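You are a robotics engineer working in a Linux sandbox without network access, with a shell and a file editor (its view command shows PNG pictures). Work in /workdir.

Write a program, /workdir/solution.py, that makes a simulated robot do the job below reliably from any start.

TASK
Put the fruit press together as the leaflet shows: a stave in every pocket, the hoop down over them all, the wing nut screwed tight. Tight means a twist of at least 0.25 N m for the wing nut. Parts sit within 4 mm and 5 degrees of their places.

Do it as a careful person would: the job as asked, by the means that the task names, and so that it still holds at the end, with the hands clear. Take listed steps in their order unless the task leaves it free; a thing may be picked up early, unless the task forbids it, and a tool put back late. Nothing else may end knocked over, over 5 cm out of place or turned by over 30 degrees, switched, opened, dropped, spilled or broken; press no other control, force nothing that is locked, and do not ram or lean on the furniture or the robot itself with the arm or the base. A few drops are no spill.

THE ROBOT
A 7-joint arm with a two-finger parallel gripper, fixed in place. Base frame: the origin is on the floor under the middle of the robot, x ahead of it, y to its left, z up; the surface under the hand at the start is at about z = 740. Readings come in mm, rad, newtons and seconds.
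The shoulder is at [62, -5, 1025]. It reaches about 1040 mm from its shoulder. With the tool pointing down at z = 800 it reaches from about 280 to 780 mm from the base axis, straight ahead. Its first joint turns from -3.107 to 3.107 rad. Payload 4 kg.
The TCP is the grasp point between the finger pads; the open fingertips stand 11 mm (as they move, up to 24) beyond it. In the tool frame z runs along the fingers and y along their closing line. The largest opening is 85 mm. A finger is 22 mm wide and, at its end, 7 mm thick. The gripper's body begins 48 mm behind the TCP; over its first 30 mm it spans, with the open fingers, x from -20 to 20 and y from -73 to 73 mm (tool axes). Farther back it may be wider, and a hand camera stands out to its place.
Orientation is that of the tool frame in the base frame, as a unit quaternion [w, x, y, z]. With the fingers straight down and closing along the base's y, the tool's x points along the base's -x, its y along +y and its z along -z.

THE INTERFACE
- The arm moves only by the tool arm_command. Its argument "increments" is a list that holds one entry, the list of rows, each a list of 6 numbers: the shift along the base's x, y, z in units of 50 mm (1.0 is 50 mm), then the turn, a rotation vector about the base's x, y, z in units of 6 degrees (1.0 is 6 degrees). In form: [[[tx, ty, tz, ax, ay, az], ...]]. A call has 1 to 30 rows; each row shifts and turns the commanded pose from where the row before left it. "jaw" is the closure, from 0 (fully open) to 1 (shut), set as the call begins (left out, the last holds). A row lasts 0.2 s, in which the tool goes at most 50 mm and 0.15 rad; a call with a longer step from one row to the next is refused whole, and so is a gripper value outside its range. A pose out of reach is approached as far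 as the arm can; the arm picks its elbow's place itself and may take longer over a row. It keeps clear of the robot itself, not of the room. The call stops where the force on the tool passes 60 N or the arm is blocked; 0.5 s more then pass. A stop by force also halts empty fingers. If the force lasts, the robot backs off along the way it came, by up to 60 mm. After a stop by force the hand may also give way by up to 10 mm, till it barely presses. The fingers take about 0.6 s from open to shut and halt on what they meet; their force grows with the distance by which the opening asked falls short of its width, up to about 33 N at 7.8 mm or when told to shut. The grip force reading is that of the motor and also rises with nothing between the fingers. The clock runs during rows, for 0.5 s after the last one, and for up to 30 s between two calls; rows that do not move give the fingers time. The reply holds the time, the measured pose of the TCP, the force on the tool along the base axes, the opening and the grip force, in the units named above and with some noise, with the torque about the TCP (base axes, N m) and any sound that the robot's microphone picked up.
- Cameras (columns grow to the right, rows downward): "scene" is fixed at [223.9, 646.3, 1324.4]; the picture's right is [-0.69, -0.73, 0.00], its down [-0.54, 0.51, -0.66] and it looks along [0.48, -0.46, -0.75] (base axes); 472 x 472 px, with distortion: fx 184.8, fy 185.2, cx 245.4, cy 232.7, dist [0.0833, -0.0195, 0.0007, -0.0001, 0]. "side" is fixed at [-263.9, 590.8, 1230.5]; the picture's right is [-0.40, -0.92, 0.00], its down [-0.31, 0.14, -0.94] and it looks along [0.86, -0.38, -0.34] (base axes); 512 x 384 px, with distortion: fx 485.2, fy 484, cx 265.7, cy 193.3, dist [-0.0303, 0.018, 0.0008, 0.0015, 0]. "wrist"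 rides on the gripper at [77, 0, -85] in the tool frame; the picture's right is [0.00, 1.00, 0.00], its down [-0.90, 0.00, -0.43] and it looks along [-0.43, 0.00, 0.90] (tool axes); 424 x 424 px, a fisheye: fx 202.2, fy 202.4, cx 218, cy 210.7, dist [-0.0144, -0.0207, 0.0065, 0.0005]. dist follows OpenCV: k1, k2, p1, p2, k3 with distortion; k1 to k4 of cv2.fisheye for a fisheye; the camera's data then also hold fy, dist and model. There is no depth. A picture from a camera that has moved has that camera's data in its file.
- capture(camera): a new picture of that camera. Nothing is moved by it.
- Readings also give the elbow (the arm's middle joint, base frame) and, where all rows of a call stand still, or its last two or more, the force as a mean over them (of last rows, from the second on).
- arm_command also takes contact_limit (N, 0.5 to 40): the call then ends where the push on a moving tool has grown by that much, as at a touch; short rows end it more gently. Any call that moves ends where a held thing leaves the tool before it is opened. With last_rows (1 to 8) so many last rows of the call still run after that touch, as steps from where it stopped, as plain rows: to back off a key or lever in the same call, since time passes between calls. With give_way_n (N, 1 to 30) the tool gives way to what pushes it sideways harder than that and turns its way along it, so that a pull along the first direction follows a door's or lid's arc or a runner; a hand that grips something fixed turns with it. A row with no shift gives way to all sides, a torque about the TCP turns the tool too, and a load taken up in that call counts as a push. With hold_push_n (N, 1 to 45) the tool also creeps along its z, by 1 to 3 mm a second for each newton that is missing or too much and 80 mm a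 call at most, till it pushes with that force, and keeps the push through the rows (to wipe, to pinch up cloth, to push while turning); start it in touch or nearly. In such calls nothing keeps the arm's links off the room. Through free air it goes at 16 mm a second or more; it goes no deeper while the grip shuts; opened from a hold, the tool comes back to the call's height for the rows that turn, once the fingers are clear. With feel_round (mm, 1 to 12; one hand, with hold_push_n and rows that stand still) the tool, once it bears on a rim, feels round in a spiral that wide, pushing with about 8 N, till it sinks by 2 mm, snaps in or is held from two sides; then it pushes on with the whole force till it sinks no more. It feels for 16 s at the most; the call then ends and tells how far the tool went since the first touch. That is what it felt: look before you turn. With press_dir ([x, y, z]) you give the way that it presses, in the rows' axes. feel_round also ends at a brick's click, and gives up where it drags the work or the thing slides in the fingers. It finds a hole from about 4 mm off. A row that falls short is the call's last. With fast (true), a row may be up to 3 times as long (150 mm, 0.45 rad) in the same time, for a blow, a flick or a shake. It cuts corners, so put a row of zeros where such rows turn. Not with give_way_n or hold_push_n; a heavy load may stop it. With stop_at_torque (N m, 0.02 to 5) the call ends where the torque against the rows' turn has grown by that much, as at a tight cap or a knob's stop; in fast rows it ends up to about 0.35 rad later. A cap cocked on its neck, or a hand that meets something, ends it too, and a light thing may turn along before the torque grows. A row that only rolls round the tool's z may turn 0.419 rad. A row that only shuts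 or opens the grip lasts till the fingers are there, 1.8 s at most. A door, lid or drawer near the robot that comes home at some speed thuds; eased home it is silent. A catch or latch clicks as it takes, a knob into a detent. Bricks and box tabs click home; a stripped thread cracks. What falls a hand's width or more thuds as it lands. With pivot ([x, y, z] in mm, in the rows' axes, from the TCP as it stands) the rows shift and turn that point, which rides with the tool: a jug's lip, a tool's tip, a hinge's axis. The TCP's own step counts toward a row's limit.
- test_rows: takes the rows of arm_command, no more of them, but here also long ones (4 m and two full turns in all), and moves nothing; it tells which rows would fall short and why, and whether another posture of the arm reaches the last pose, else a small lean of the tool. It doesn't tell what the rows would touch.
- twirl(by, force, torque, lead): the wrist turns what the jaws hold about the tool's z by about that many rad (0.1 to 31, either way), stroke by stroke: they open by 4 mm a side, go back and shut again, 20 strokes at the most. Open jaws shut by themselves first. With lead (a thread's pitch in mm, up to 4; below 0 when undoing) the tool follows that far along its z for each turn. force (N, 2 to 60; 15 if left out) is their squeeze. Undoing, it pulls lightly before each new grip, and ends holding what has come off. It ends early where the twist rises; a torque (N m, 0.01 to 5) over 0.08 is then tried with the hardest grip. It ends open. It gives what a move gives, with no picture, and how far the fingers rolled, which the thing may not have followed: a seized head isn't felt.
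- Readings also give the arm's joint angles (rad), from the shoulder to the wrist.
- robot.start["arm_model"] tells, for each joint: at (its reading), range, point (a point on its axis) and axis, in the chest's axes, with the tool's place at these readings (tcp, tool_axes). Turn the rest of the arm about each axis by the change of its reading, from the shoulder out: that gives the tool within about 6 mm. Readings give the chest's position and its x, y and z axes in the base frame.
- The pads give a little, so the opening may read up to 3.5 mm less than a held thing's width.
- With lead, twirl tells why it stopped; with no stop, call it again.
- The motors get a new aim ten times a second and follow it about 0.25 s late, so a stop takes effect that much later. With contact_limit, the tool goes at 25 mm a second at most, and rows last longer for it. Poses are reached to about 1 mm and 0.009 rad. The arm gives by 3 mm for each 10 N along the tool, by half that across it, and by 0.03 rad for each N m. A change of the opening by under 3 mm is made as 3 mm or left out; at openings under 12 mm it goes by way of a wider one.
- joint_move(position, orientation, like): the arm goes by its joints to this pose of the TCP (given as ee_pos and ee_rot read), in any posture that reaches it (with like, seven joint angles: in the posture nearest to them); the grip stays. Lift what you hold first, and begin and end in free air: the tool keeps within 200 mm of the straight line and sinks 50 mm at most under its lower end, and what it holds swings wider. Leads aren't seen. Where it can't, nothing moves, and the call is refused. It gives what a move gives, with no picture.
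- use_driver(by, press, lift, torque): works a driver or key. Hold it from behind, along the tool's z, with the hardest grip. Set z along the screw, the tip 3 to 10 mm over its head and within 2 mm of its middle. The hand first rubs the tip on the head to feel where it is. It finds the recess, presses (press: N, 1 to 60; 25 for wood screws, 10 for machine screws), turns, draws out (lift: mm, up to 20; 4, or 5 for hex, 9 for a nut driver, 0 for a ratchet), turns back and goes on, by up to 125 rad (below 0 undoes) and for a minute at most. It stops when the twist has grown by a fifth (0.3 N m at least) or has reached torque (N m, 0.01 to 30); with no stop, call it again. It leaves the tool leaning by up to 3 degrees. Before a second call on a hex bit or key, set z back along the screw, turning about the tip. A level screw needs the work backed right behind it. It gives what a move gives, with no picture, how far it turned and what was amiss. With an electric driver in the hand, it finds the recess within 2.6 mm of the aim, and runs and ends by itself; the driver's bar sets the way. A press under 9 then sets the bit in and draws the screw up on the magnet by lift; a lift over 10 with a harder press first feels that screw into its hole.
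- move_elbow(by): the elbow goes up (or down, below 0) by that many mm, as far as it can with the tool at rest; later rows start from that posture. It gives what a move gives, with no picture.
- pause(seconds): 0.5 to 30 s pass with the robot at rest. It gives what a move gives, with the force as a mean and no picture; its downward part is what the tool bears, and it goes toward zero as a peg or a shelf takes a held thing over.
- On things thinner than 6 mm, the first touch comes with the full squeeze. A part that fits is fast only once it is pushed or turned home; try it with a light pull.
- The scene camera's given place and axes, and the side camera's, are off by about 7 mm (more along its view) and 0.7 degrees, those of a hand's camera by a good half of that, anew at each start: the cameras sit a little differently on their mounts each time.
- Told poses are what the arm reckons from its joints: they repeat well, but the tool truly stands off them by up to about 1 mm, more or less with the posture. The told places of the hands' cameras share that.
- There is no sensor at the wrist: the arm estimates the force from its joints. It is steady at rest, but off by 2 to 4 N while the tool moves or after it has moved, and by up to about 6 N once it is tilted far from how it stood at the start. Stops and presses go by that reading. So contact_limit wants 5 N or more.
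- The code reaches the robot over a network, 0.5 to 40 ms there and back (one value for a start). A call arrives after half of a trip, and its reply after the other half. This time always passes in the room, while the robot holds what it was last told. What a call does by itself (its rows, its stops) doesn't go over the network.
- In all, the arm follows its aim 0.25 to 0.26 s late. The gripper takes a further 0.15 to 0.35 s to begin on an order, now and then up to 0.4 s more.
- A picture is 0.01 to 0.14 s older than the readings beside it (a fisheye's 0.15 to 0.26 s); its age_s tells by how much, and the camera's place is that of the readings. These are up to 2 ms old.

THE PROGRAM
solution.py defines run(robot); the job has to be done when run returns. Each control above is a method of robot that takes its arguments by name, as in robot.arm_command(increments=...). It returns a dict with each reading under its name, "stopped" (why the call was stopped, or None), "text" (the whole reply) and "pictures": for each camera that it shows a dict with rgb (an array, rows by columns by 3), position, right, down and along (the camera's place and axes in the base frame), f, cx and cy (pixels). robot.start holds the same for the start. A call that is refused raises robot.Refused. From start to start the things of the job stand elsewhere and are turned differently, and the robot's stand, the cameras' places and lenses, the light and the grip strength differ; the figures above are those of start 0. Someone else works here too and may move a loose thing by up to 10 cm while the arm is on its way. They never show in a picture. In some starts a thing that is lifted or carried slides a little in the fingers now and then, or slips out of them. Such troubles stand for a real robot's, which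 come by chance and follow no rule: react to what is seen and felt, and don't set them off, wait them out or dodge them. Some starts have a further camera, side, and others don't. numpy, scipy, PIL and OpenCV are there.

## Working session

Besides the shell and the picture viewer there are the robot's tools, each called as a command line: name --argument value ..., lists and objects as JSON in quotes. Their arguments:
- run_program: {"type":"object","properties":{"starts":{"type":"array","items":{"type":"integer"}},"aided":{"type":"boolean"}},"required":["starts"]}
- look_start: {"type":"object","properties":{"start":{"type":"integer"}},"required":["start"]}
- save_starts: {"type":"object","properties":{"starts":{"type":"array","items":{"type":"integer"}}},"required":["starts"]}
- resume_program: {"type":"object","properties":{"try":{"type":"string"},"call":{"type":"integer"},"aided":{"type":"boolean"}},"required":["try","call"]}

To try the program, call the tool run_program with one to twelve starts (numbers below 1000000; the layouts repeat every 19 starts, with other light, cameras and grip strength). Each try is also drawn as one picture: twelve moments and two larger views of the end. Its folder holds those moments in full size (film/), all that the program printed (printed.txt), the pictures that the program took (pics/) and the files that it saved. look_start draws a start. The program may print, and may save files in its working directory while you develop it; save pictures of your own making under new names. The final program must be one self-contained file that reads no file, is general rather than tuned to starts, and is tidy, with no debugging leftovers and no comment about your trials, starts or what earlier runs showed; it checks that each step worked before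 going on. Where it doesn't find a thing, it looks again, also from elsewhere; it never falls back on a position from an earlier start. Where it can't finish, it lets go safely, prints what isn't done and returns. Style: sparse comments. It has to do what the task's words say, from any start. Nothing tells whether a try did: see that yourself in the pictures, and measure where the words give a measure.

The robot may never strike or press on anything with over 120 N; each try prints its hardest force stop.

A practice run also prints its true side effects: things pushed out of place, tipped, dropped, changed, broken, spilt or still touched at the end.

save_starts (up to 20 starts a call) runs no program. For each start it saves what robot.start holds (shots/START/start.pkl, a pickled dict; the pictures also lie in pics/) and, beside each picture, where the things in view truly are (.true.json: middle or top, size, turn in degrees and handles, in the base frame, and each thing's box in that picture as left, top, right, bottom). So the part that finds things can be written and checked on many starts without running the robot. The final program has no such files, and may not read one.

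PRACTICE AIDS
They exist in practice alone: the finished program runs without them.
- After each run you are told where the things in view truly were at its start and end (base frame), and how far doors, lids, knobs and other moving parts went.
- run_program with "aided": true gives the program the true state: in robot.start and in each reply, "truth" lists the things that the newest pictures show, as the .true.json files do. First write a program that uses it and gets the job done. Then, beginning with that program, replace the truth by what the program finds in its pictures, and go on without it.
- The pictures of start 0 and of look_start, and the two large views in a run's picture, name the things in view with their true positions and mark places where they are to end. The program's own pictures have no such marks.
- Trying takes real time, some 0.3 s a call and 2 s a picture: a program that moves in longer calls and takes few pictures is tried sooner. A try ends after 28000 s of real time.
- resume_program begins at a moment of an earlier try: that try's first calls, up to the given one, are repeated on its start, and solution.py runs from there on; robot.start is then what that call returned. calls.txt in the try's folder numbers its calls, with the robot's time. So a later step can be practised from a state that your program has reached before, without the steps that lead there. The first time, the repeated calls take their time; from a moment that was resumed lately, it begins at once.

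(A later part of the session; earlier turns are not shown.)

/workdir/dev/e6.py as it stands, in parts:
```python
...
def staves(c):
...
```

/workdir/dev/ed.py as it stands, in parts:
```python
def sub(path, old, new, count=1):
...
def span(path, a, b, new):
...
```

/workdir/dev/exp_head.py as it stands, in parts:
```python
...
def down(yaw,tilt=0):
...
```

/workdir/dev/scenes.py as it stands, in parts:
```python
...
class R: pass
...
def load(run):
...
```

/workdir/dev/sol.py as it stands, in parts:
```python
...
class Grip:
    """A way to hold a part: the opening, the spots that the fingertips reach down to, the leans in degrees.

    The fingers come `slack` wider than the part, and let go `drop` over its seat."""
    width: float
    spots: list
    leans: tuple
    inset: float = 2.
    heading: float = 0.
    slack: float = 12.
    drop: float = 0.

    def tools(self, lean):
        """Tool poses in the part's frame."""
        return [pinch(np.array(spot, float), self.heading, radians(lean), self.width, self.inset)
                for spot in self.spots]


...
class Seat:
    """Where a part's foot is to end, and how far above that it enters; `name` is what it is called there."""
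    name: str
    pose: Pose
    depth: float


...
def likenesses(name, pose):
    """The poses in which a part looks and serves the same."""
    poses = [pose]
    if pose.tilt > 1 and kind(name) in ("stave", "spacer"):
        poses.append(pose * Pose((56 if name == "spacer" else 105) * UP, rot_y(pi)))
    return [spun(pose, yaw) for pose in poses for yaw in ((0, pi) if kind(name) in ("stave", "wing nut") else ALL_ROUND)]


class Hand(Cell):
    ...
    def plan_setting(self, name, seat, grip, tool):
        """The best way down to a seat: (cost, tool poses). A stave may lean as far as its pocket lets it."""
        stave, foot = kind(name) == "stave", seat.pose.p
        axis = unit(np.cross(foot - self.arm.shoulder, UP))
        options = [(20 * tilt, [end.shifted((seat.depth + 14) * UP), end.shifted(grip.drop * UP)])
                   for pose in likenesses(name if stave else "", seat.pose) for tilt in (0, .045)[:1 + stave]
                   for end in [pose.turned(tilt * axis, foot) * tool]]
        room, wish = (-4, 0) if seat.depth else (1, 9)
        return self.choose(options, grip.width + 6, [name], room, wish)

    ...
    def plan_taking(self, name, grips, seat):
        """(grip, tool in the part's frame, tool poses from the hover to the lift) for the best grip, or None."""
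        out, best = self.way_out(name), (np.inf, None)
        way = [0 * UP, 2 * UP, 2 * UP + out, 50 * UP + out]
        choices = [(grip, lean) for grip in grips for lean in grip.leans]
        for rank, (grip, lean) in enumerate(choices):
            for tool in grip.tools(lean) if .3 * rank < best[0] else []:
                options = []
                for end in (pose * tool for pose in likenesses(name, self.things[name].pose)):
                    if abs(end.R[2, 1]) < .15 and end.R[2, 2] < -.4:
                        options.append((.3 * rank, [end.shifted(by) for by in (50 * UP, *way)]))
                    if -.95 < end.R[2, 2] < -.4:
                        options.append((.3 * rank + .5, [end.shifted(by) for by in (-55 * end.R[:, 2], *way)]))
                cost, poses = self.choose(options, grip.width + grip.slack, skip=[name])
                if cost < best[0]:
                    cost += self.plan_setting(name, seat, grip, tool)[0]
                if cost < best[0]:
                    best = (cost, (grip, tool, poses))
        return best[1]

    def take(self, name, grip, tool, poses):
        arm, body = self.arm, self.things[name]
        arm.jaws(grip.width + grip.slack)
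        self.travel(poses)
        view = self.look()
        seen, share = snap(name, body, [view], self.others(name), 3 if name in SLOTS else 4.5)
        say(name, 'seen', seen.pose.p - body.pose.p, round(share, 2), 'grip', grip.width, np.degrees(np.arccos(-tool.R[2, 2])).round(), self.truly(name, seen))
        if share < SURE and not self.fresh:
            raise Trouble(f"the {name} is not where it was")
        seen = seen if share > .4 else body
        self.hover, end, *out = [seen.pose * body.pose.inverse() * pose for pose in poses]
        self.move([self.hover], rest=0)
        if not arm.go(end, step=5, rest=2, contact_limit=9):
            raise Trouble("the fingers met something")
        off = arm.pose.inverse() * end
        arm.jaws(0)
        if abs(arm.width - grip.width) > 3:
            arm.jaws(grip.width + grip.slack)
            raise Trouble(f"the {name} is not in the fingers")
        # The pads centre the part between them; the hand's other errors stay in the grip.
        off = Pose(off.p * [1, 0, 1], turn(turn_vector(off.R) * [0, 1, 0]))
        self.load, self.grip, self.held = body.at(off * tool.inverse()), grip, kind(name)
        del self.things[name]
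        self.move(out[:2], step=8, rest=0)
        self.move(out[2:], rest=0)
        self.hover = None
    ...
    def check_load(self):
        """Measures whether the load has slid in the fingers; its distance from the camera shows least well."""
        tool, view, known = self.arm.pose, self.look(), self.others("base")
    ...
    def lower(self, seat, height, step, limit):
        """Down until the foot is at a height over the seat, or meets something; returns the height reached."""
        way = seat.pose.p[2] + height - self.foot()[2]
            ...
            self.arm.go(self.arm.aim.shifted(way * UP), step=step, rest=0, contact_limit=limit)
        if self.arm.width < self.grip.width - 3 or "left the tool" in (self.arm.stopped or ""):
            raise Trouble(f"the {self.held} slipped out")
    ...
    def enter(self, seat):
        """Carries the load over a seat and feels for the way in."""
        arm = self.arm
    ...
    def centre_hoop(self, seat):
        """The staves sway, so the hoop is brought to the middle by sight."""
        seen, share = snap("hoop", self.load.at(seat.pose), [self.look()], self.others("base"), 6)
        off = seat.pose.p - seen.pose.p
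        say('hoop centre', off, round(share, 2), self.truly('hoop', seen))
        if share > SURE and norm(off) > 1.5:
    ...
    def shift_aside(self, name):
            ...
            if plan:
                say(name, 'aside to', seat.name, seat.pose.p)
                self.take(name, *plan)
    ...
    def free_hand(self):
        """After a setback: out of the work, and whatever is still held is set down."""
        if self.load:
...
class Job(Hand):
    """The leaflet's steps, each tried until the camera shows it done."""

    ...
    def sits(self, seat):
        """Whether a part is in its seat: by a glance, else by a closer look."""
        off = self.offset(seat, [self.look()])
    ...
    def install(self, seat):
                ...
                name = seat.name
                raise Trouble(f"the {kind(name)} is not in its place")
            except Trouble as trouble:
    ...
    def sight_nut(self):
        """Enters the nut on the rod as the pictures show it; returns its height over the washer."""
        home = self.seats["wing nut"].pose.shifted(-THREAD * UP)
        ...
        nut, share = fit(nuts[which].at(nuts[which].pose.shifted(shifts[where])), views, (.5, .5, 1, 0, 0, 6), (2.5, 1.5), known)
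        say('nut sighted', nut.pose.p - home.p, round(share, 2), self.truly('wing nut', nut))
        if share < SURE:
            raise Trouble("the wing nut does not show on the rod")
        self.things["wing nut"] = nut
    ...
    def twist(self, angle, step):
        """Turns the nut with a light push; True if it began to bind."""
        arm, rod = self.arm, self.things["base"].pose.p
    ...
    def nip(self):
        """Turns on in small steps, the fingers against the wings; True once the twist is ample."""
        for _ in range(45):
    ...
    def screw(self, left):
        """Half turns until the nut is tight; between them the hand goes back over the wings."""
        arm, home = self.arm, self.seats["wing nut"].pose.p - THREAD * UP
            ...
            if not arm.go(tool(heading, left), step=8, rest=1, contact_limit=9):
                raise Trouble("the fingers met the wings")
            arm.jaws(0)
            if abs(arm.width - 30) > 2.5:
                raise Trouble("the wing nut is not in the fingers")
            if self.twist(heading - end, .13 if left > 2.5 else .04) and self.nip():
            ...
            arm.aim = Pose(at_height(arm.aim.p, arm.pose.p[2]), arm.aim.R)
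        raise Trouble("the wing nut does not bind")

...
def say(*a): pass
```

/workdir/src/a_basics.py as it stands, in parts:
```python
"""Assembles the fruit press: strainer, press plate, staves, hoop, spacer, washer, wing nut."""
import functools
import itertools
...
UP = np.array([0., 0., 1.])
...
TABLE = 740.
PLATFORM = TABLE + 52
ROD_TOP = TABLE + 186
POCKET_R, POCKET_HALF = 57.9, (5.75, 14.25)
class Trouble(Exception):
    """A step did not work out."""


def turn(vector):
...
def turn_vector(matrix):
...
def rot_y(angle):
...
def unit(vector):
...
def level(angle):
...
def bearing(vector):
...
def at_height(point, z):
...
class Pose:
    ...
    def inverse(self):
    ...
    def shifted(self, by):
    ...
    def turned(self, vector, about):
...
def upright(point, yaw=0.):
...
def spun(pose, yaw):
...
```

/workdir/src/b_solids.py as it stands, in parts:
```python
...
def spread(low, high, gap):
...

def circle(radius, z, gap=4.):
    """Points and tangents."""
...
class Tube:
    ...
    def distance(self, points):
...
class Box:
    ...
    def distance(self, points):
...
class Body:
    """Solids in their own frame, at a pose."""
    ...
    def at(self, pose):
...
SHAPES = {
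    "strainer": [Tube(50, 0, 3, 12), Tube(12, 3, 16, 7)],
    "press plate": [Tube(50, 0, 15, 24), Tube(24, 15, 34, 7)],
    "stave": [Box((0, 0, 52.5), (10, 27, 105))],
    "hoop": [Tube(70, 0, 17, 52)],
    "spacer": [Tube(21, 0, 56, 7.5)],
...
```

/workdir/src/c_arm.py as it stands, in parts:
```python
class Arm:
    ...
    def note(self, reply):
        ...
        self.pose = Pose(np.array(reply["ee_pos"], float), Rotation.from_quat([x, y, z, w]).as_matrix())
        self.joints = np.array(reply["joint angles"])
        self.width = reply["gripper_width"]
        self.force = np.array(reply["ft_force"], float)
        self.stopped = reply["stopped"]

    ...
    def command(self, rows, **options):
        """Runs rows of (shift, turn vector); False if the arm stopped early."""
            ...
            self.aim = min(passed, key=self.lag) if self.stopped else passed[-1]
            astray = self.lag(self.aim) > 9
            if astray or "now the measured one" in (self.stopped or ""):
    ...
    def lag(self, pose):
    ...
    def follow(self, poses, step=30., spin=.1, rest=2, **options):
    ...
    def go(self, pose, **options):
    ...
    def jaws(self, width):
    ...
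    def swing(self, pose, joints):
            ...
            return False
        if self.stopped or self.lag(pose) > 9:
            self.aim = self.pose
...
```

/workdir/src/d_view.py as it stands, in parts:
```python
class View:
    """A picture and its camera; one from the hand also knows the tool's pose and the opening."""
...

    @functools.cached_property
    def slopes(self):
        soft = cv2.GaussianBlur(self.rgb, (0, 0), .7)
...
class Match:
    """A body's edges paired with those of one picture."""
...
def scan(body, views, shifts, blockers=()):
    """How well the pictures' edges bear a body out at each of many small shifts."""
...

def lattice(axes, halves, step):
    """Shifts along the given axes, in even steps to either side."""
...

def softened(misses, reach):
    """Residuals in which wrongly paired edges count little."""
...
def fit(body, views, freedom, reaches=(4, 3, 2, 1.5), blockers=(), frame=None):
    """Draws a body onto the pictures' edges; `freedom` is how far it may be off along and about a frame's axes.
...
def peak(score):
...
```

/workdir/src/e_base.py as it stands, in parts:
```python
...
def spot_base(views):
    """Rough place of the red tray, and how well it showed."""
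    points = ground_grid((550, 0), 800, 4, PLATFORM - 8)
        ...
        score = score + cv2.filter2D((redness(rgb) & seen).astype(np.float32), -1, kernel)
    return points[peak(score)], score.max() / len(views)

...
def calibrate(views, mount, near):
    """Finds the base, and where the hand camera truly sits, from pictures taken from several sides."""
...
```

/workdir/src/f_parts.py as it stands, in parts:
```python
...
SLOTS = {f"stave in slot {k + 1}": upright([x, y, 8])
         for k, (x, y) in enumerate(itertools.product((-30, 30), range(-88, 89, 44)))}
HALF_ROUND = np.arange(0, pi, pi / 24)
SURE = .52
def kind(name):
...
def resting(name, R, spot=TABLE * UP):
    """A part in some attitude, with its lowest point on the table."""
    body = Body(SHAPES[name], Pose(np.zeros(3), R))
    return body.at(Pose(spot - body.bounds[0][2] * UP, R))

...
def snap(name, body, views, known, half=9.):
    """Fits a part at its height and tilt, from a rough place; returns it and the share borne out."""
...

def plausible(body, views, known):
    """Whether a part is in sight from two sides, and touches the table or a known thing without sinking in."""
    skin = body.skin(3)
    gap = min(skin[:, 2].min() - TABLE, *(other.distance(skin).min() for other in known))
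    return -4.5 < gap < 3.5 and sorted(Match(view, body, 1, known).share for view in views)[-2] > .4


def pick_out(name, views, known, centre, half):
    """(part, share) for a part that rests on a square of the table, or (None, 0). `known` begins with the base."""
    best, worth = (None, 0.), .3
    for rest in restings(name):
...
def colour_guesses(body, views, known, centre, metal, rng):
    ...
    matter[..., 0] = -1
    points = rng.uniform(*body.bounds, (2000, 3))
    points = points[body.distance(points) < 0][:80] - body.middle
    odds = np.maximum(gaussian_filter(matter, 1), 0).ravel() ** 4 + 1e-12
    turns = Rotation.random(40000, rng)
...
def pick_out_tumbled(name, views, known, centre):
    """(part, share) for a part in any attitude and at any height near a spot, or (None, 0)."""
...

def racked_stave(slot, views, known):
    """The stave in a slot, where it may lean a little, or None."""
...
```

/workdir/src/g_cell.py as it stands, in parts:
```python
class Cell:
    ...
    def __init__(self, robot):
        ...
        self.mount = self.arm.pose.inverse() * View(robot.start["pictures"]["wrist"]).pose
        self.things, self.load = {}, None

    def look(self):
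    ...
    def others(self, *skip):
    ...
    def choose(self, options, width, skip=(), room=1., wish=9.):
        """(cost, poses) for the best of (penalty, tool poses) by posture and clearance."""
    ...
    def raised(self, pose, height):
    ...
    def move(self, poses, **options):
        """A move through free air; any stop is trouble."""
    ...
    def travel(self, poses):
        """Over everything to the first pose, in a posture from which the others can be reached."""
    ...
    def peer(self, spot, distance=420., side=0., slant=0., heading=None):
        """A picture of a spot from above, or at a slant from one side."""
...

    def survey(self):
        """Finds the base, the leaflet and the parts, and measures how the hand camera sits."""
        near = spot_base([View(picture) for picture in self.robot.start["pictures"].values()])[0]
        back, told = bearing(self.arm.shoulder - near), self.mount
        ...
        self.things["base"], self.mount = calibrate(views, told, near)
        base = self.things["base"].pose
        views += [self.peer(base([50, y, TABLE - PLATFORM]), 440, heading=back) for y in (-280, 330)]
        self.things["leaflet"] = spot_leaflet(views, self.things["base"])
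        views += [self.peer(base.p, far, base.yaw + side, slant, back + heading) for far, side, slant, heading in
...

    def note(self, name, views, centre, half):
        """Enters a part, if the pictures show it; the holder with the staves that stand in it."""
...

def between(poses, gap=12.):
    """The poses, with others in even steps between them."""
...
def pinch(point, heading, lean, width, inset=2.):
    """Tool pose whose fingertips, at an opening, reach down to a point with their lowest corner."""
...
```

View /workdir/v/a.png

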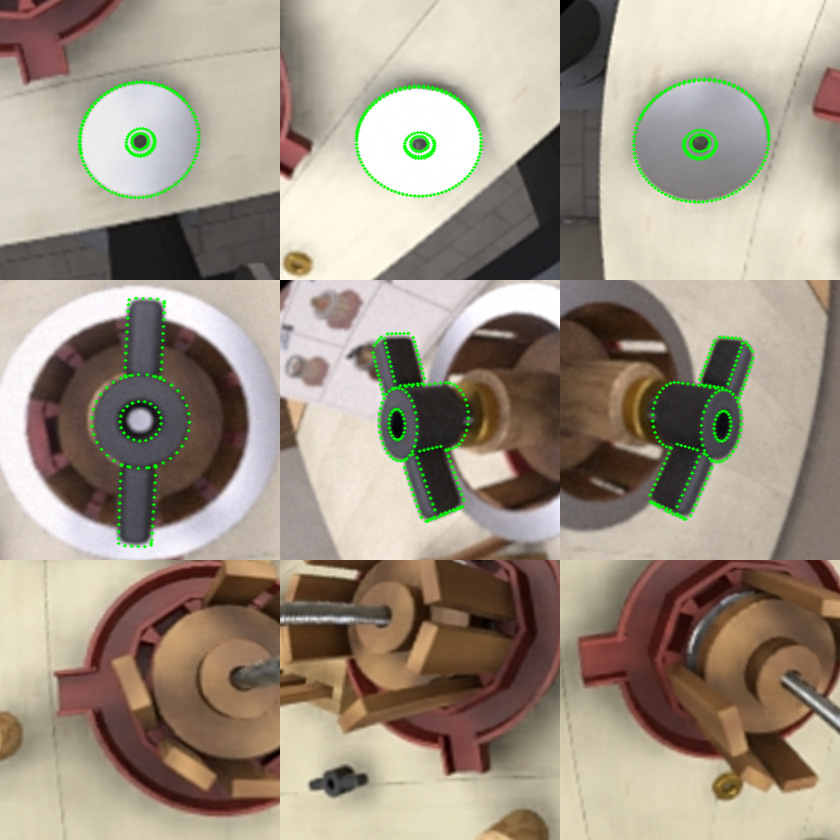

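```bash
cd /workdir; ./p.sh <<'E'
from ed import *
sub('a_basics.py','''    """A step did not work out."""
''','''    """A step did not work out, and may be tried again."""


class Impasse(Exception):
    """The job cannot go on."""
''')
sub('b_solids.py','''    @functools.cached_property
    def bounds''','''    def filling(self):
        points = self.middle + lattice(np.eye(3), np.ptp(self.bounds, axis=0) / 2, 2.5)
        return points[self.distance(points) < 0]

    @functools.cached_property
    def bounds''')
s=open('/workdir/src/d_view.py').read(); lat=s[s.index('def lattice'):s.index('def softened')]
sub('d_view.py',lat,''); sub('a_basics.py','def circle',lat+'def circle')
sub('c_arm.py','astray = self.lag(self.aim) > 9','astray = self.lag(self.aim) > 16')
sub('c_arm.py','self.lag(pose) > 9','self.lag(pose) > 16')
sub('f_parts.py','HALF_ROUND =','''POCKETS = {f"stave in pocket {k + 1}": upright([0, 0, 0], (k + .5) * pi / 5) * upright([POCKET_R, 0, -22])
           for k in range(10)}
HALF_ROUND =''')
span('f_parts.py','def plausible','def pick_out(','''def plausible(body, views, known):
    """Whether a part is in sight from two sides, and touches the table or a known thing without sinking in."""
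    def gaps(points):
        return np.min([points[:, 2] - TABLE, *(other.distance(points) for other in known)], 0)

    return (gaps(body.skin(3)).min() < 3.5 and (gaps(body.filling()) < -1).mean() < .2
            and sorted(Match(view, body, 1, known).share for view in views)[-2] > .4)


''')
sub('f_parts.py','''    points = rng.uniform(*body.bounds, (2000, 3))
    points = points[body.distance(points) < 0][:80] - body.middle
''','''    points = rng.choice(body.filling(), 80) - body.middle
''')
span('f_parts.py','def racked_stave',None,'''def socketed_stave(socket, views, known):
    """The stave in a slot or pocket, where it may lean or stick up, or None."""
    body = Body(SHAPES["stave"], socket)
    seen, share = fit(body, views, (1, 1, 0, 0, 0, 0), (2, 1.5), known)
    if share > SURE + .14:
        return seen
    heights = np.arange(0, 24, 2.)[:, None] * UP
    leaning = [socket.turned(socket.R @ [x, y, 0], socket([0, 0, 16]))
               for x in np.linspace(-.15, .15, 7) for y in np.linspace(-.16, .16, 9)]
    which, where = peak(np.array([scan(body.at(pose), views, heights, known) for pose in leaning]))
    other, better = fit(body.at(leaning[which].shifted(heights[where])), views, (1, 1, 1, 2, 2, 4), (2, 1.5), known)
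    say('   socket', round(share, 2), other.middle, round(float(np.degrees(other.pose.tilt)), 1), round(better, 2))
    if better > max(share, SURE) + .06 and all(body.distance(other.filling()).min() > -2 for body in known[1:]
                                                if body.solids is other.solids):
        return other
    return seen if share > SURE else None


''')
sub('g_cell.py','''        self.things, self.load = {}, None
''','''        self.things, self.last_seen, self.load, self.just_found = {}, {}, None, False
''')
span('g_cell.py','    def survey','        base = self.things["base"].pose\n        views +=','''    def locate_base(self):
        """Finds the base from the first pictures, else from over the table; returns the pictures taken of it."""
        views, shoulder = [View(picture) for picture in self.robot.start["pictures"].values()], self.arm.shoulder
        for angle in (0, .7, -.7, None):
            near = spot_base(views)
            back = bearing(shoulder - near)
            try:
                views = [self.peer(near, 400, back, .35, back), self.peer(near, 400, heading=back + pi / 2)]
                self.things["base"], self.mount = calibrate(views, self.mount, near)
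                return views
            except Trouble:
                if angle is None:
                    raise Impasse("the base is not to be found") from None
                views = [self.peer(at_height(shoulder + 570 * level(angle), TABLE), 480)]

    def survey(self):
        """Finds the base, the leaflet and the parts, and measures how the hand camera sits."""
        told = self.mount
        views = self.locate_base()
''')
sub('g_cell.py','''        base = self.things["base"].pose
        views += [self.peer(base([50''','''        base = self.things["base"].pose
        back = bearing(self.arm.shoulder - base.p)
        views += [self.peer(base([50''')
sub('e_base.py','''    return points[peak(score)], score.max() / len(views)''','''    return points[peak(score)]''')
sub('e_base.py','Rough place of the red tray, and how well it showed.','Rough place of the red tray.')
span('g_cell.py','    def note(self','def between','''    def staves(self):
        return [name for name in self.things if kind(name) == "stave"]

    def note(self, name, views, centre, half, tumbled=False):
        """Enters a part if the pictures show it, the holder with the staves that stand in it."""
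        body, share = pick_out(name, views, self.others(), centre, half)
        if tumbled and name != "holder":
            other, better = pick_out_tumbled(name, views, self.others(), centre)
            body = other if better > share + .08 else body
        if name == "stave" and not body:
            pockets = [self.things["base"].pose * pose for key, pose in POCKETS.items() if key not in self.things]
            found = (socketed_stave(pose, views, self.others()) for pose in pockets if norm(pose.p - centre) < 200)
            body = next(filter(None, found), None)
        if body and name == "stave":
            name = f"stave astray {len(self.staves())}"
        if body:
            self.things[name] = body
            say('  noted', name, body.middle, round(float(np.degrees(body.pose.tilt))), self.truly(name, body))
        if body and name == "holder":
            self.things.update({slot: Body(SHAPES["stave"], body.pose * pose) for slot, pose in SLOTS.items()})
            for slot in SLOTS:
                stave = socketed_stave(self.things.pop(slot).pose, views, self.others())
                if stave:
                    self.things[slot] = stave
        return body

    def forget(self, name):
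        """Gives up what is known of a part; with one stave, of all the loose ones and of their holder."""
        self.things.pop(name, None)
        if kind(name) == "stave" and "holder" in self.things:
            self.last_seen["holder"] = self.things.pop("holder").pose.p
            for stave in set(self.staves()) - set(POCKETS):
                del self.things[stave]

    def look_round(self, spot, distance, sides=(1.2, -1.2)):
        """Pictures of a spot from above and from some sides."""
        outward = bearing(spot - self.things["base"].pose.p + unit(self.arm.shoulder - spot))
        return [self.peer(spot, distance)] + [self.peer(spot, distance, outward + side, .5) for side in sides]

    def find(self, name, anywhere=True):
        """Looks for a part where it was last, there again from other sides, then all over the table."""
        base, views = self.things["base"].pose, []
        near = at_height(self.last_seen.get(name, base.p), TABLE)
        looks = [(near, (1.2, -1.2)), (near, (0, 2.4, -2.4))]
        if anywhere:
            spots = [base([40, y, TABLE - PLATFORM]) for y in (0, -330, 360)]
            looks += [(spot, (1.2, -1.2)) for spot in sorted(spots, key=lambda spot: norm(spot - near))]
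        for spot, sides in looks:
            views = views[-4:] + self.look_round(spot, 340, sides)
            self.just_found = bool(self.note(name, views, spot, 300, tumbled=True))
            if self.just_found:
                return
        if anywhere:
            raise Impasse(f"the {name} is not to be found")


''')
E
cat > src/h_job.py <<'E'
@dataclass
class Grip:
    """A way to hold a part: the opening, the spots that the fingertips reach down to, the leans in degrees.

    These are given in `axes` of the part. The fingers come `slack` wider, and let go `drop` over the seat."""
    width: float
    spots: list
    leans: tuple
    inset: float = 2.
    heading: float = 0.
    slack: float = 12.
    drop: float = 0.
    axes: tuple = (0, 0, 0)

    def tools(self, lean):
        """Tool poses in the part's frame."""
        frame = Pose(np.zeros(3), turn(radians(self.axes)))
        return [frame * pinch(np.array(spot, float), self.heading, radians(lean), self.width, self.inset)
                for spot in self.spots]


@dataclass
class Seat:
    """Where a part's foot is to end, and how far above that it enters; `name` is what it is called there."""
    name: str
    pose: Pose
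    depth: float


ANY_LEAN = (0, -15, -30, 20, -42, 35, 45)
GRIPS = {
    "strainer": [Grip(24, [(0, 0, 4.5)], (39, 44))],
    "press plate": [Grip(47.6, [(0, 0, 17)], (33, 39, 45))],
    "stave": [Grip(10, [(0, 0, 89)], (0, -12, -22, 12, -33, 45, -45), 9, pi / 2),
              Grip(27, [(0, 0, 93)], (-18, -28, 18), 4, slack=6, drop=12),
              Grip(27, [(0, 0, 79.5)], (-45, 45), 12, slack=8, drop=12)],
    "hoop": [Grip(18.2, [(0, 60.6, 2.5), (0, -60.6, 2.5)], (-20, -30, -40, -50, 0, 25, -60), 4)],
    "spacer": [Grip(41.6, [(0, 0, 30)], ANY_LEAN, 5)],
    "washer": [Grip(31.4, [(0, 0, 1.5)], ANY_LEAN)],
    "wing nut": [Grip(30, [(0, 0, 4)], ANY_LEAN, 5), Grip(12, [(-31, 0, 13), (31, 0, 13)], ANY_LEAN, 6)],
}
# Grips that only serve to bring a part out of a tight spot or an awkward attitude.
ON_FACE, ON_EDGE, ON_HEAD = (0, 90, 0), 120 / np.sqrt(3) * np.array([-1, 1, 1]), (0, 180, 0)
SPARE_GRIPS = {
    "strainer": [Grip(24, [(x, 0, 4.5) for x in (0, -4, 4)], ANY_LEAN, slack=8)],
    "press plate": [Grip(47.6, [(x, 0, 18) for x in (0, -5, 5)], ANY_LEAN, 4, slack=8)],
    "stave": [Grip(27, [(x, 0, -3.5) for x in (-52, -30, -10)], (0, -25, 25), slack=8, axes=ON_FACE),
              Grip(10, [(x, 0, -2) for x in (-52, -30, -10)], (0, -25, 25), slack=8, axes=ON_EDGE)],
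    "spacer": [Grip(41.6, [(x, 0, 40) for x in (0, -5, 5)], ANY_LEAN, 5, slack=8),
               Grip(41.6, [(x, 0, -7) for x in (-28, -40)], (0, -20, 20), slack=8, axes=ON_FACE)],
    "washer": [Grip(31.4, [(x, 0, 2.5) for x in (0, -5, 5)], ANY_LEAN, slack=8)],
    "wing nut": [Grip(30, [(0, 0, -21)], (45, -45, -58), 5, axes=ON_HEAD),
                 Grip(30, [(2, 0, -5)], (0,), slack=8, drop=14, axes=ON_EDGE)],
}
# Tilts from which a part that is let go on the table drops onto its foot.
RIGHTING = {"spacer": (28, -28), "wing nut": (30, -30, 55, -55, 68, -68)}
HOPS = [r * level(a) for r, n in ((0, 1), (2.2, 6), (4.4, 10)) for a in np.arange(n) * 2 * pi / n]
THREAD, PITCH = 10., 1.5


def likenesses(name, pose):
    """The poses in which a part looks and serves the same."""
    poses, lengths = [pose], {"stave": 105, "spacer": 56, "washer": 10}
    if pose.tilt > .6 and kind(name) in lengths:
        poses.append(pose * Pose(lengths[kind(name)] * UP, rot_y(pi)))
    yaws = (0, pi) if kind(name) in ("stave", "wing nut") else ALL_ROUND
    return [spun(pose, yaw) for pose in poses for yaw in yaws]


class Hand(Cell):
    """Takes parts and sets them down. `subject` names the part in work, `hover` is the way back out."""
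    grip = subject = hover = None

    def plan_setting(self, name, seat, grip, tool):
        """The best way down to a seat: (cost, tool poses). A stave may lean as far as its pocket lets it."""
        foot, socket = seat.pose.p, kind(name) == "stave" and seat.depth > 0
        axis = unit(np.cross(foot - self.arm.shoulder, UP))
        middle = Body(SHAPES[kind(name)], seat.pose).middle
        options = [(20 * tilt, [end.shifted((seat.depth + 14 + grip.drop * (not socket)) * UP),
                                end.shifted(grip.drop * UP)])
                   for yaw in ((0, pi) if socket else ALL_ROUND) for tilt in ((0, .045) if socket else (0,))
                   for end in [seat.pose.turned(yaw * UP, middle).turned(tilt * axis, foot) * tool]]
        room, wish = (-4, 0) if seat.depth else (1, 9)
        return self.choose(options, grip.width + 6, [name], room, wish)

    def way_out(self, name):
        """The shifts that free a part: a stave along itself, else upward, but first out from under the tray."""
        body, base = self.things[name], self.things["base"]
        axis = body.pose.R[:, 2] * np.sign(body.pose.R[2, 2])
        if kind(name) == "stave" and axis[2] > .95:
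            return [2 * axis, 2 * axis, 50 * axis]
        skin, outward = body.skin(5), bearing(body.middle - base.pose.p)
        for room, far, side in itertools.product((12, 3), range(0, 70, 5), (0, .5, -.5, 1, -1, 1.4, -1.4)):
            shift = far * level(outward + side)
            free = skin[:, 2].min() > TABLE + 4 or min(base.distance(skin + shift + z * UP).min()
                                                       for z in range(2, 60, 8)) >= room
            if free and all(other.distance(skin + share * shift).min() > min(3, other.distance(skin).min() - .5)
                            for other in self.others(name, "base") for share in (.5, 1)):
                break
        else:
            shift = 10 * level(outward)
        return [2 * UP, 2 * UP + shift, 50 * UP + shift]

    def plan_taking(self, name, grips, seat):
        """(grip, tool in the part's frame, tool poses from the hover to the lift) for the best grip, or None."""
        pose, way, best = self.things[name].pose, [0 * UP, *self.way_out(name)], (np.inf, None)
        standing = abs(pose.R[2, 2]) > .99
        choices = [(grip, lean) for grip in grips for lean in grip.leans]
        for rank, (grip, lean) in enumerate(choices):
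            for tool in grip.tools(lean) if .3 * rank < best[0] else []:
                options = []
                for end in (likeness * tool for likeness in likenesses(name, pose)):
                    askew, penalty = abs(end.R[2, 1]), .3 * rank + 3 * abs(end.R[2, 1])
                    if standing and askew < .15 and end.R[2, 2] < -.4:
                        options.append((penalty, [end.shifted(by) for by in (50 * UP, *way)]))
                    if askew < .6 and (-.95 if standing else -2) < end.R[2, 2] < -.4:
                        options.append((penalty + .5, [end.shifted(by) for by in (-55 * end.R[:, 2], *way)]))
                cost, poses = self.choose(options, grip.width + grip.slack, skip=[name])
                if cost < best[0]:
                    cost += self.plan_setting(name, seat, grip, tool)[0]
                if cost < best[0]:
                    best = (cost, (grip, tool, poses))
        return best[1]

    def take(self, name, grip, tool, poses):
        arm, body = self.arm, self.things[name]
        self.subject, self.grip = name, grip
        trusted, self.just_found = self.just_found, False
        arm.jaws(grip.width + grip.slack)
        self.travel(poses)
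        seen, share = snap(name, body, [self.look()], self.others(name), 3 if name in SLOTS else 4.5)
        say(name, 'seen', seen.pose.p - body.pose.p, round(share, 2), 'grip', grip.width, np.degrees(np.arccos(-tool.R[2, 2])).round(), self.truly(name, seen))
        if share < SURE - .05 and not trusted:
            raise Trouble(f"the {kind(name)} is not where it was")
        seen = seen if share > .4 else body
        self.hover, end, *out = [seen.pose * body.pose.inverse() * pose for pose in poses]
        self.move([self.hover], rest=0)
        if not arm.go(end, step=5, rest=2, contact_limit=9):
            raise Trouble("the fingers met something")
        off = arm.pose.inverse() * end
        arm.jaws(0)
        if abs(arm.width - grip.width) > 3:
            arm.jaws(grip.width + grip.slack)
            raise Trouble(f"the {kind(name)} is not in the fingers")
        # The pads centre the part between them; the hand's other errors stay in the grip.
        off = Pose(off.p * [1, 0, 1], turn(turn_vector(off.R) * [0, 1, 0]))
        self.load, self.hover = self.things.pop(name).at(off * tool.inverse()), out[-1]
        self.move(out[:2], step=8, rest=0)
        self.move(out[2:], rest=0)
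        self.hover = None
        self.spy('lifted')

    def check_load(self):
        """Measures whether the load has slid in the fingers; its distance from the camera shows least well."""
        tool, view, known = self.arm.pose, self.look(), self.others("base")
        held = self.load.at(tool * self.load.pose)
        sight, shifts = unit(held.middle - view.pose.p), lattice(tool.R.T[[0, 2]], (10, 10), 1)
        score = scan(held, [view], shifts, known) - .002 * norm(shifts, axis=1) - .008 * abs(shifts @ sight)
        guess = held.at(held.pose.shifted(shifts[score.argmax()]))
        fits = [fit(guess, [view], (2, .5, 2, 0, tilt, 0), (2.5, 1.5), known, tool) for tilt in (0, 3)]
        seen, share = fits[int(fits[1][1] > fits[0][1] + .1)]
        off = seen.pose.p - held.pose.p
        doubt = np.clip(off @ sight, -1, 3.5) * sight
        say(self.subject, 'in hand', tool.R.T @ (off - doubt), round(float(np.degrees(seen.pose.tilt)), 1), round(share, 2), self.truly(self.subject, held), self.arm.width)
        if share > SURE and (norm(off - doubt) > 1.8 or seen.pose.tilt > .05):
            self.load = seen.at(tool.inverse() * seen.pose.shifted(-doubt))

    def foot(self):
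        return self.arm.pose(self.load.pose.p)

    def lower(self, seat, height, step, limit):
        """Down until the foot is at a height over the seat, or meets something; returns the height reached."""
        way = seat.pose.p[2] + height - self.foot()[2]
        if way < -1:
            self.arm.go(self.arm.aim.shifted(way * UP), step=step, rest=0, contact_limit=limit)
        if self.arm.width < self.grip.width - 3 or "left the tool" in (self.arm.stopped or ""):
            raise Trouble(f"the {kind(seat.name)} slipped out")
        return self.foot()[2] - seat.pose.p[2]

    def enter(self, seat):
        """Carries the load over a seat and feels for the way in."""
        arm, stave = self.arm, kind(seat.name) == "stave"
        poses = self.plan_setting(seat.name, seat, self.grip, self.load.pose.inverse())[1]
        if poses is None:
            raise Trouble(f"no way to set the {kind(seat.name)} down")
        self.travel(poses)
        self.hover, over = poses[0], poses[0] * self.load.pose
        if not seat.depth:
            return
        if not stave:
            self.check_load()
        self.move([over * self.load.pose.inverse()])
        aim = arm.aim.shifted(at_height(over.p - self.foot(), 0))
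        edgewise = unit(at_height(aim.R[:, 0] + aim.R[:, 2] * aim.R[2, 0], 0))
        slides = [far * edgewise for far in (2.8, -2.8, 5.6, -5.6, 8.4, -8.4)] if stave else []
        height = aim.p[2]
        for hop in HOPS[:1] + slides + HOPS[1:]:
            self.hover = aim.shifted(hop)
            self.move([Pose(at_height(point, height), aim.R) for point in (arm.aim.p, self.hover.p)], rest=1)
            if self.lower(seat, seat.depth - 7, 1.2, 6) < seat.depth - 5:
                return
            say(seat.name, 'hop', hop, 'at', self.foot() - seat.pose.p, arm.force)
            height = max(arm.aim.p[2] + 4, aim.p[2] - 11)
        raise Trouble(f"the {kind(seat.name)} does not go in")

    def settle(self, seat):
        """Down to the seat; a part that has slid in the fingers gets there early."""
        drop = self.grip.drop
        for _ in range(3):
            self.lower(seat, 9 + drop, 5, 10)
            left = self.lower(seat, drop or -8, 1.5, 7) - drop
            say(seat.name, 'seated', self.foot() - seat.pose.p, self.arm.force)
            if left < 8:
                return
        if left > 20:
            raise Trouble(f"the {kind(seat.name)} does not go home")

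    def centre_hoop(self, seat):
        """The staves sway, so the hoop is brought to the middle by sight."""
        seen, share = snap("hoop", self.load.at(seat.pose), [self.look()], self.others("base"), 6)
        off = seat.pose.p - seen.pose.p
        say('hoop centre', off, round(share, 2), self.truly('hoop', seen))
        if share > SURE and norm(off) > 1.5:
            self.move([self.arm.aim.shifted(1.5 * UP), self.arm.aim.shifted(1.5 * UP + off)], step=1, rest=0)
            self.lower(seat, -8, 1.5, 7)
            self.hover = self.hover.shifted(off)

    def let_go(self):
        self.load = None
        self.arm.jaws(self.arm.width + min(8, self.grip.slack))
        self.withdraw()

    def withdraw(self):
        """Out of the work by the way that led in."""
        aim, hover, self.hover = self.arm.aim, self.hover, None
        if hover:
            back = Pose(hover.p, aim.R) if hover.p[2] > aim.p[2] else aim
            self.move([back, self.raised(back, back.p[2] + 30)], step=20)

    def put(self, seat):
        self.enter(seat)
        self.settle(seat)
        if seat.name == "hoop" and seat.depth:
            self.centre_hoop(seat)
        self.subject = seat.name
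        self.things[seat.name] = self.load.at(upright(seat.pose.p, (self.arm.pose * self.load.pose).yaw))
        self.let_go()

    def spare_seats(self, name):
        """Places for a part to wait in, the best first: empty slots for a stave, then free spots of the table."""
        base, part = self.things["base"].pose, kind(name)
        spots = np.array([base([r * cos(a), r * sin(a), TABLE - PLATFORM]) for r in (190, 240, 290, 340)
                          for a in radians(np.arange(-110, 111, 10)) if r * cos(a) < 185])
        room = np.min([body.distance(spots + 25 * UP) for body in self.others(name)], 0)
        room -= np.ptp(Body(SHAPES[part], base).bounds, axis=0).max() / 2
        worth = np.minimum(room, 90) - .2 * abs(norm(spots - self.arm.shoulder, axis=1) - 570)
        spots = [spots[k] for k in np.argsort(-worth)[:3] if room[k] > 15]
        if part == "stave":
            attitudes = [rot_y(pi / 2), rot_y(-pi / 2), turn([pi / 2, 0, 0]), turn([-pi / 2, 0, 0])]
            slots = [Seat(slot, self.things["holder"].pose * pose, 22) for slot, pose in SLOTS.items()
                     if slot not in self.things]
            slots.sort(key=lambda seat: -min(body.distance(seat.pose.p + 70 * UP) for body in self.others(name)))
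        else:
            attitudes, slots = [rot_y(radians(tilt)) for tilt in (0, *RIGHTING.get(part, ()))], []
        if part == "wing nut":
            attitudes += [turn([radians(tilt), 0, 0]) for tilt in (30, -30)]
        return slots[:3] + [Seat(part, resting(part, R, spot).pose, 0) for R in attitudes for spot in spots]

    def shift_aside(self, name):
        """Moves a part that cannot be mounted from where it is; False if there is no way."""
        for seat in self.spare_seats(name):
            plan = self.plan_taking(name, GRIPS[kind(name)] + SPARE_GRIPS.get(kind(name), []), seat)
            if plan:
                say(name, 'aside to', seat.name, seat.pose.p, round(float(np.degrees(seat.pose.tilt))))
                self.take(name, *plan)
                self.put(seat)
                return True
        return False

    def free_hand(self):
        """After a setback: out of the work, and whatever is still held is set down."""
        if self.load:
            self.arm.jaws(0)
            if abs(self.arm.width - self.grip.width) > 3:
                self.load = None
                self.arm.jaws(self.grip.width + self.grip.slack)
        self.withdraw()
        if self.load:
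            for seat in self.spare_seats(self.subject):
                if self.plan_setting(seat.name, seat, self.grip, self.load.pose.inverse())[1]:
                    return self.put(seat)
            self.abandon()

    def abandon(self):
        """Lowers the load where it is until it rests, and lets go."""
        self.hover = self.arm.aim
        self.arm.go(Pose(at_height(self.hover.p, TABLE), self.hover.R), step=5, contact_limit=8)
        self.let_go()


class Job(Hand):
    """The leaflet's steps, each tried until the camera shows it done."""

    def __init__(self, robot):
        super().__init__(robot)
        self.seats, self.to_do = {}, ["strainer", "press plate", "staves", "hoop", "spacer", "washer", "wing nut"]

    def plan(self):
        base = self.things["base"].pose
        pockets = [Seat(name, base * pose, 22) for name, pose in POCKETS.items()]
        pockets.sort(key=lambda seat: -norm(seat.pose.p - self.arm.shoulder))
        heights = {"strainer": 0, "press plate": 16, "spacer": 50, "washer": 106, "wing nut": 116 + THREAD}
        on_rod = [Seat(name, base.shifted(z * UP), ROD_TOP - PLATFORM - z) for name, z in heights.items()]
        steps = [*on_rod[:2], *pockets, Seat("hoop", base.shifted(69 * UP), 14), *on_rod[2:]]
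        self.seats = {seat.name: seat for seat in steps}
        self.to_do = [*self.seats, "tightening"]

    def persist(self, label, step, *arguments):
        """Repeats a step until it reports success; a part that it leaves in doubt has to be found afresh."""
        for _ in range(12):
            try:
                self.free_hand()
                if self.subject:
                    self.forget(self.subject)
                    self.last_seen[kind(self.subject)], self.subject = self.arm.pose.p, None
                if step(*arguments):
                    self.subject = None
                    return
            except Trouble as trouble:
                print(f"{label}: {trouble}")
                say('TROUBLE', label, trouble); self.spy('trouble')
        raise Impasse(f"too many setbacks at the {label}")

    def offset(self, seat, views):
        """How far a part is from its seat by the pictures; endless if it does not show there."""
        body, known = Body(SHAPES[kind(seat.name)], seat.pose), self.others(seat.name)
        if seat.name == "wing nut":
            body = body.at(max((spun(seat.pose, yaw) for yaw in HALF_ROUND),
                               key=lambda pose: scan(body.at(pose), views, np.zeros((1, 3)), known)[0]))
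        stave = kind(seat.name) == "stave"
        seen, share = fit(body, views, (.3, .3, 1, 1, 1, 0) if stave else (1, 1, 1, .5, .5, 0), blockers=known)
        say('   sits', seat.name, len(views), seen.pose.p - seat.pose.p, np.degrees(seen.pose.tilt).round(1), round(share, 2), self.truly(seat.name, seen))
        slant = 25 * max(0, seen.pose.tilt - .04 * stave)
        return norm(seen.pose.p - seat.pose.p) + slant if share > SURE else np.inf

    def sits(self, seat, glance=True):
        """Whether a part is in its seat: by a glance, else by a closer look."""
        if glance and self.offset(seat, [self.look()]) < 2.5:
            return True
        spot = seat.pose.p + 50 * UP * (kind(seat.name) == "stave")
        return self.offset(seat, self.look_round(spot, 230)) < 3.3

    def loose_staves(self):
        """Strays first, then the far ones."""
        return sorted(set(self.staves()) - set(POCKETS),
                      key=lambda name: (name in SLOTS, -norm(self.things[name].pose.p - self.arm.shoulder)))

    def sources(self, part):
        """The names of the loose parts of a kind; what is not known is looked for."""
        if part != "stave":
            if part not in self.things:
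                self.find(part)
            return [part]
        if not self.loose_staves():
            self.forget("stave")
        if "holder" not in self.things:
            self.find("holder")
            if len(self.staves()) < 10:
                self.find("stave", anywhere=not self.loose_staves())
        return self.loose_staves()

    def has_dropped_in(self, seat):
        """Whether a part that was lost near its seat has ended in it."""
        part = kind(seat.name)
        lost = part in self.last_seen and ("holder" if part == "stave" else part) not in self.things
        if lost and norm((self.last_seen[part] - seat.pose.p)[:2]) < 120 and self.sits(seat, glance=False):
            self.things[seat.name] = Body(SHAPES[part], seat.pose)
            del self.last_seen[part]
            return True
        return False

    def install(self, seat):
        if self.has_dropped_in(seat):
            return True
        for name in self.sources(kind(seat.name)):
            plan = self.plan_taking(name, GRIPS[kind(name)], seat)
            if plan:
                self.take(name, *plan)
                self.put(seat)
                if not self.sits(seat):
                    raise Trouble(f"the {kind(name)} is not in its place")
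                return True
            if self.shift_aside(name):
                return False
        raise Impasse(f"no way to take the {kind(seat.name)}")

    def keep_in_reach(self, name):
        """Moves a part aside if the staves and the hoop would put it out of reach."""
        self.sources(name)
        now, earlier = self.things, itertools.takewhile(lambda seat: seat.name != name, self.seats.values())
        self.things = {key: body for key, body in now.items() if key not in SLOTS}
        self.things.update({seat.name: Body(SHAPES[kind(seat.name)], seat.pose) for seat in earlier})
        plan = self.plan_taking(name, GRIPS[name], self.seats[name])
        self.things = now
        return bool(plan) or not self.shift_aside(name)

    def sight_nut(self):
        """Enters the nut on the rod as the pictures show it; returns its height over the washer."""
        home = self.seats["wing nut"].pose.shifted(-THREAD * UP)
        views, known = self.look_round(home.p, 230), self.others("wing nut")
        nut, poses = self.things["wing nut"], [spun(home, yaw) for yaw in HALF_ROUND]
        heights = np.arange(13.)[:, None] * UP
        which, where = peak(np.array([scan(nut.at(pose), views, heights, known) for pose in poses]))
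        nut, share = fit(nut.at(poses[which].shifted(heights[where])), views, (.5, .5, 1, 0, 0, 6), (2.5, 1.5), known)
        say('nut sighted', nut.pose.p - home.p, round(share, 2), self.truly('wing nut', nut))
        if share < SURE - .07:
            raise Trouble("the wing nut does not show on the rod")
        self.things["wing nut"] = nut
        return nut.pose.p[2] - home.p[2]

    def twist(self, angle, step):
        """Turns the nut with a light push; True if it began to bind."""
        arm, rod = self.arm, self.things["base"].pose.p
        poses = [arm.aim.turned(-part * UP, rod) for part in spread(0, angle, step)[1:]]
        return not arm.follow(poses, spin=.14, rest=0, hold_push_n=4, stop_at_torque=.5)

    def nip(self, idle):
        """Turns on in small steps, the fingers against the wings; True once the twist is ample."""
        for _ in range(45):
            self.arm.command([np.r_[0, 0, 0, 0, 0, -.009]] + [np.zeros(6)] * 3)
            say('   nip', np.degrees(self.arm.pose.yaw).round(1), self.arm.twist, idle, self.arm.width)
            if self.arm.twist - idle > .75:
                return True
        return False

    def screw(self, left):
        """Half turns until the nut is tight; between them the hand goes back over the wings."""
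        arm, home = self.arm, self.seats["wing nut"].pose.p - THREAD * UP
        end = bearing(home - arm.shoulder) + pi / 2

        def tool(heading, height):
            return pinch(home + (height + 5) * UP, heading, 0, 30)

        def alike(heading):
            return end + .3 + (heading - end - .3) % pi

        heading = alike(self.things["wing nut"].pose.yaw - .4)
        arm.jaws(44)
        self.travel([tool(heading, left + 30), *(tool(angle, 0) for angle in np.linspace(heading, end - .4, 5))])
        for _ in range(24):
            self.hover = arm.aim
            if not arm.go(tool(heading, left), step=8, rest=1, contact_limit=9):
                raise Trouble("the fingers met the wings")
            idle = arm.twist
            arm.jaws(0)
            if abs(arm.width - 30) > 2.5:
                raise Trouble("the wing nut is not in the fingers")
            if self.twist(heading - end, .13 if left > 2.5 else .04) and self.nip(idle):
                return
            now = heading - (heading + .1 - bearing(-arm.aim.R[:, 0])) % (2 * pi) + .1
            heading, left = alike(now), max(left - PITCH * (heading - now) / (2 * pi), 0)
            say('   stroke', round(left, 1), arm.pose.p, arm.reply["joint angles"][6], idle, arm.twist, arm.width)
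            arm.jaws(44)
            self.move([tool(angle, left + 30) for angle in np.linspace(now, heading, 4)], spin=.14)
            arm.aim = Pose(at_height(arm.aim.p, arm.pose.p[2]), arm.aim.R)
        raise Trouble("the wing nut does not bind")

    def tighten(self):
        """Screws the nut down; the twist that it bore is what the hand loses as it opens."""
        arm = self.arm
        try:
            self.screw(self.sight_nut())
            twist = arm.twist
        finally:
            arm.jaws(44)
        twist -= arm.twist
        say('twist', twist, arm.twist)
        self.withdraw()
        return twist > .5 and self.sight_nut() < 2.5

    def assemble(self):
        self.survey()
        self.plan()
        for name, seat in self.seats.items():
            self.persist(name, self.install, seat)
            self.to_do.remove(name)
            for later in ("hoop", "spacer", "washer", "wing nut") if name == "press plate" else ():
                self.persist(later, self.keep_in_reach, later)
        self.persist("wing nut", self.tighten)
        self.to_do.clear()

    def retire(self):
        """Sets down what is held and takes the hand up, clear of everything."""
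        for step in (self.free_hand, self.abandon):
            with contextlib.suppress(Trouble):
                if self.load or self.hover:
                    step()
        self.arm.go(self.raised(self.arm.aim, ROD_TOP + 150))


def run(robot):
    job = Job(robot)
    try:
        job.assemble()
        print("The press is put together and the wing nut is tight.")
        say('DONE')
    except (Impasse, Trouble, robot.Refused) as reason:
        print(f"Stopped: {reason}. Not done: {', '.join(job.to_do)}.")
        say('FAILED', reason)
    job.retire()
E
./p.sh <<'E'
from ed import *
sub('a_basics.py','import functools','import contextlib\nimport functools')
sub('c_arm.py','''        self.stopped = reply["stopped"]''','''        self.twist = reply["moment"][2]
        self.stopped = reply["stopped"]''')
sub('f_parts.py','''    return body.at(Pose(spot - body.bounds[0][2] * UP, R))''','''    return body.at(Pose(spot - at_height(body.middle, body.bounds[0][2]), R))''')
sub('f_parts.py','''with its lowest point on the table."""''','''on a spot of the table."""''')
sub('h_job.py','for end in (likeness * tool for likeness in likenesses(name, pose))','for end in (same * tool for same in likenesses(name, pose))')
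E
sed -i 's/c\.held/kind(c.subject)/' dev/spy.py; sed -i 's/\.values()\])\[0\]/.values()])/' dev/scenes.py; ./build.sh; ./p.sh <<'E'
from util import *
print(turn(radians(ON_EDGE)), turn(radians(ON_FACE)))
for n in SHAPES:
    b=Body(SHAPES[n],upright([0,0,0])); print(n,b.bounds,b.middle)
E
```

```text
[[-0. -1. -0.]
 [-0. -0.  1.]
 [-1.  0. -0.]] [[ 0.  0.  1.]
 [ 0.  1.  0.]
 [-1.  0.  0.]]
strainer (array([-50.  , -49.49,   0.  ]), array([50.  , 49.49, 16.  ])) [0. 0. 8.]
press plate (array([-50.  , -49.49,   0.  ]), array([50.  , 49.49, 34.  ])) [ 0.  0. 17.]
stave (array([ -5. , -13.5,   0. ]), array([  5. ,  13.5, 105. ])) [ 0.   0.  52.5]
hoop (array([-70.  , -69.49,   0.  ]), array([70.  , 69.49, 17.  ])) [ 0.  -0.   8.5]
spacer (array([-21., -21.,   0.]), array([21., 21., 56.])) [ 0.  0. 28.]
washer (array([-15.45, -15.71,   0.  ]), array([15.8 , 15.71, 10.  ])) [0.17 0.   5.  ]
wing nut (array([-41.25, -14.92,   0.  ]), array([41.25, 14.92, 26.  ])) [ 0.  0. 13.]
holder (array([ -50., -115.,    0.]), array([ 50., 115.,  30.])) [ 0.  0. 15.]
leaflet (array([-316., -222.,  -28.]), array([  6., 222.,   8.])) [-155.    0.  -10.]
base (array([-95.5, -95.5, -52. ]), array([121. ,  95.5, 134. ])) [12.75  0.   41.  ]Traceback (most recent call last):
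  File "<stdin>", line 17, in <module>
  File "/workdir/dev/ed.py", line 2, in sub
    s=open('/workdir/src/'+path).read(); assert old in s,(path,old); open('/workdir/src/'+path,'w').write(s.replace(old,new,count))
                                                ^^^^^^^^
AssertionError: ('a_basics.py', 'def circle')
```

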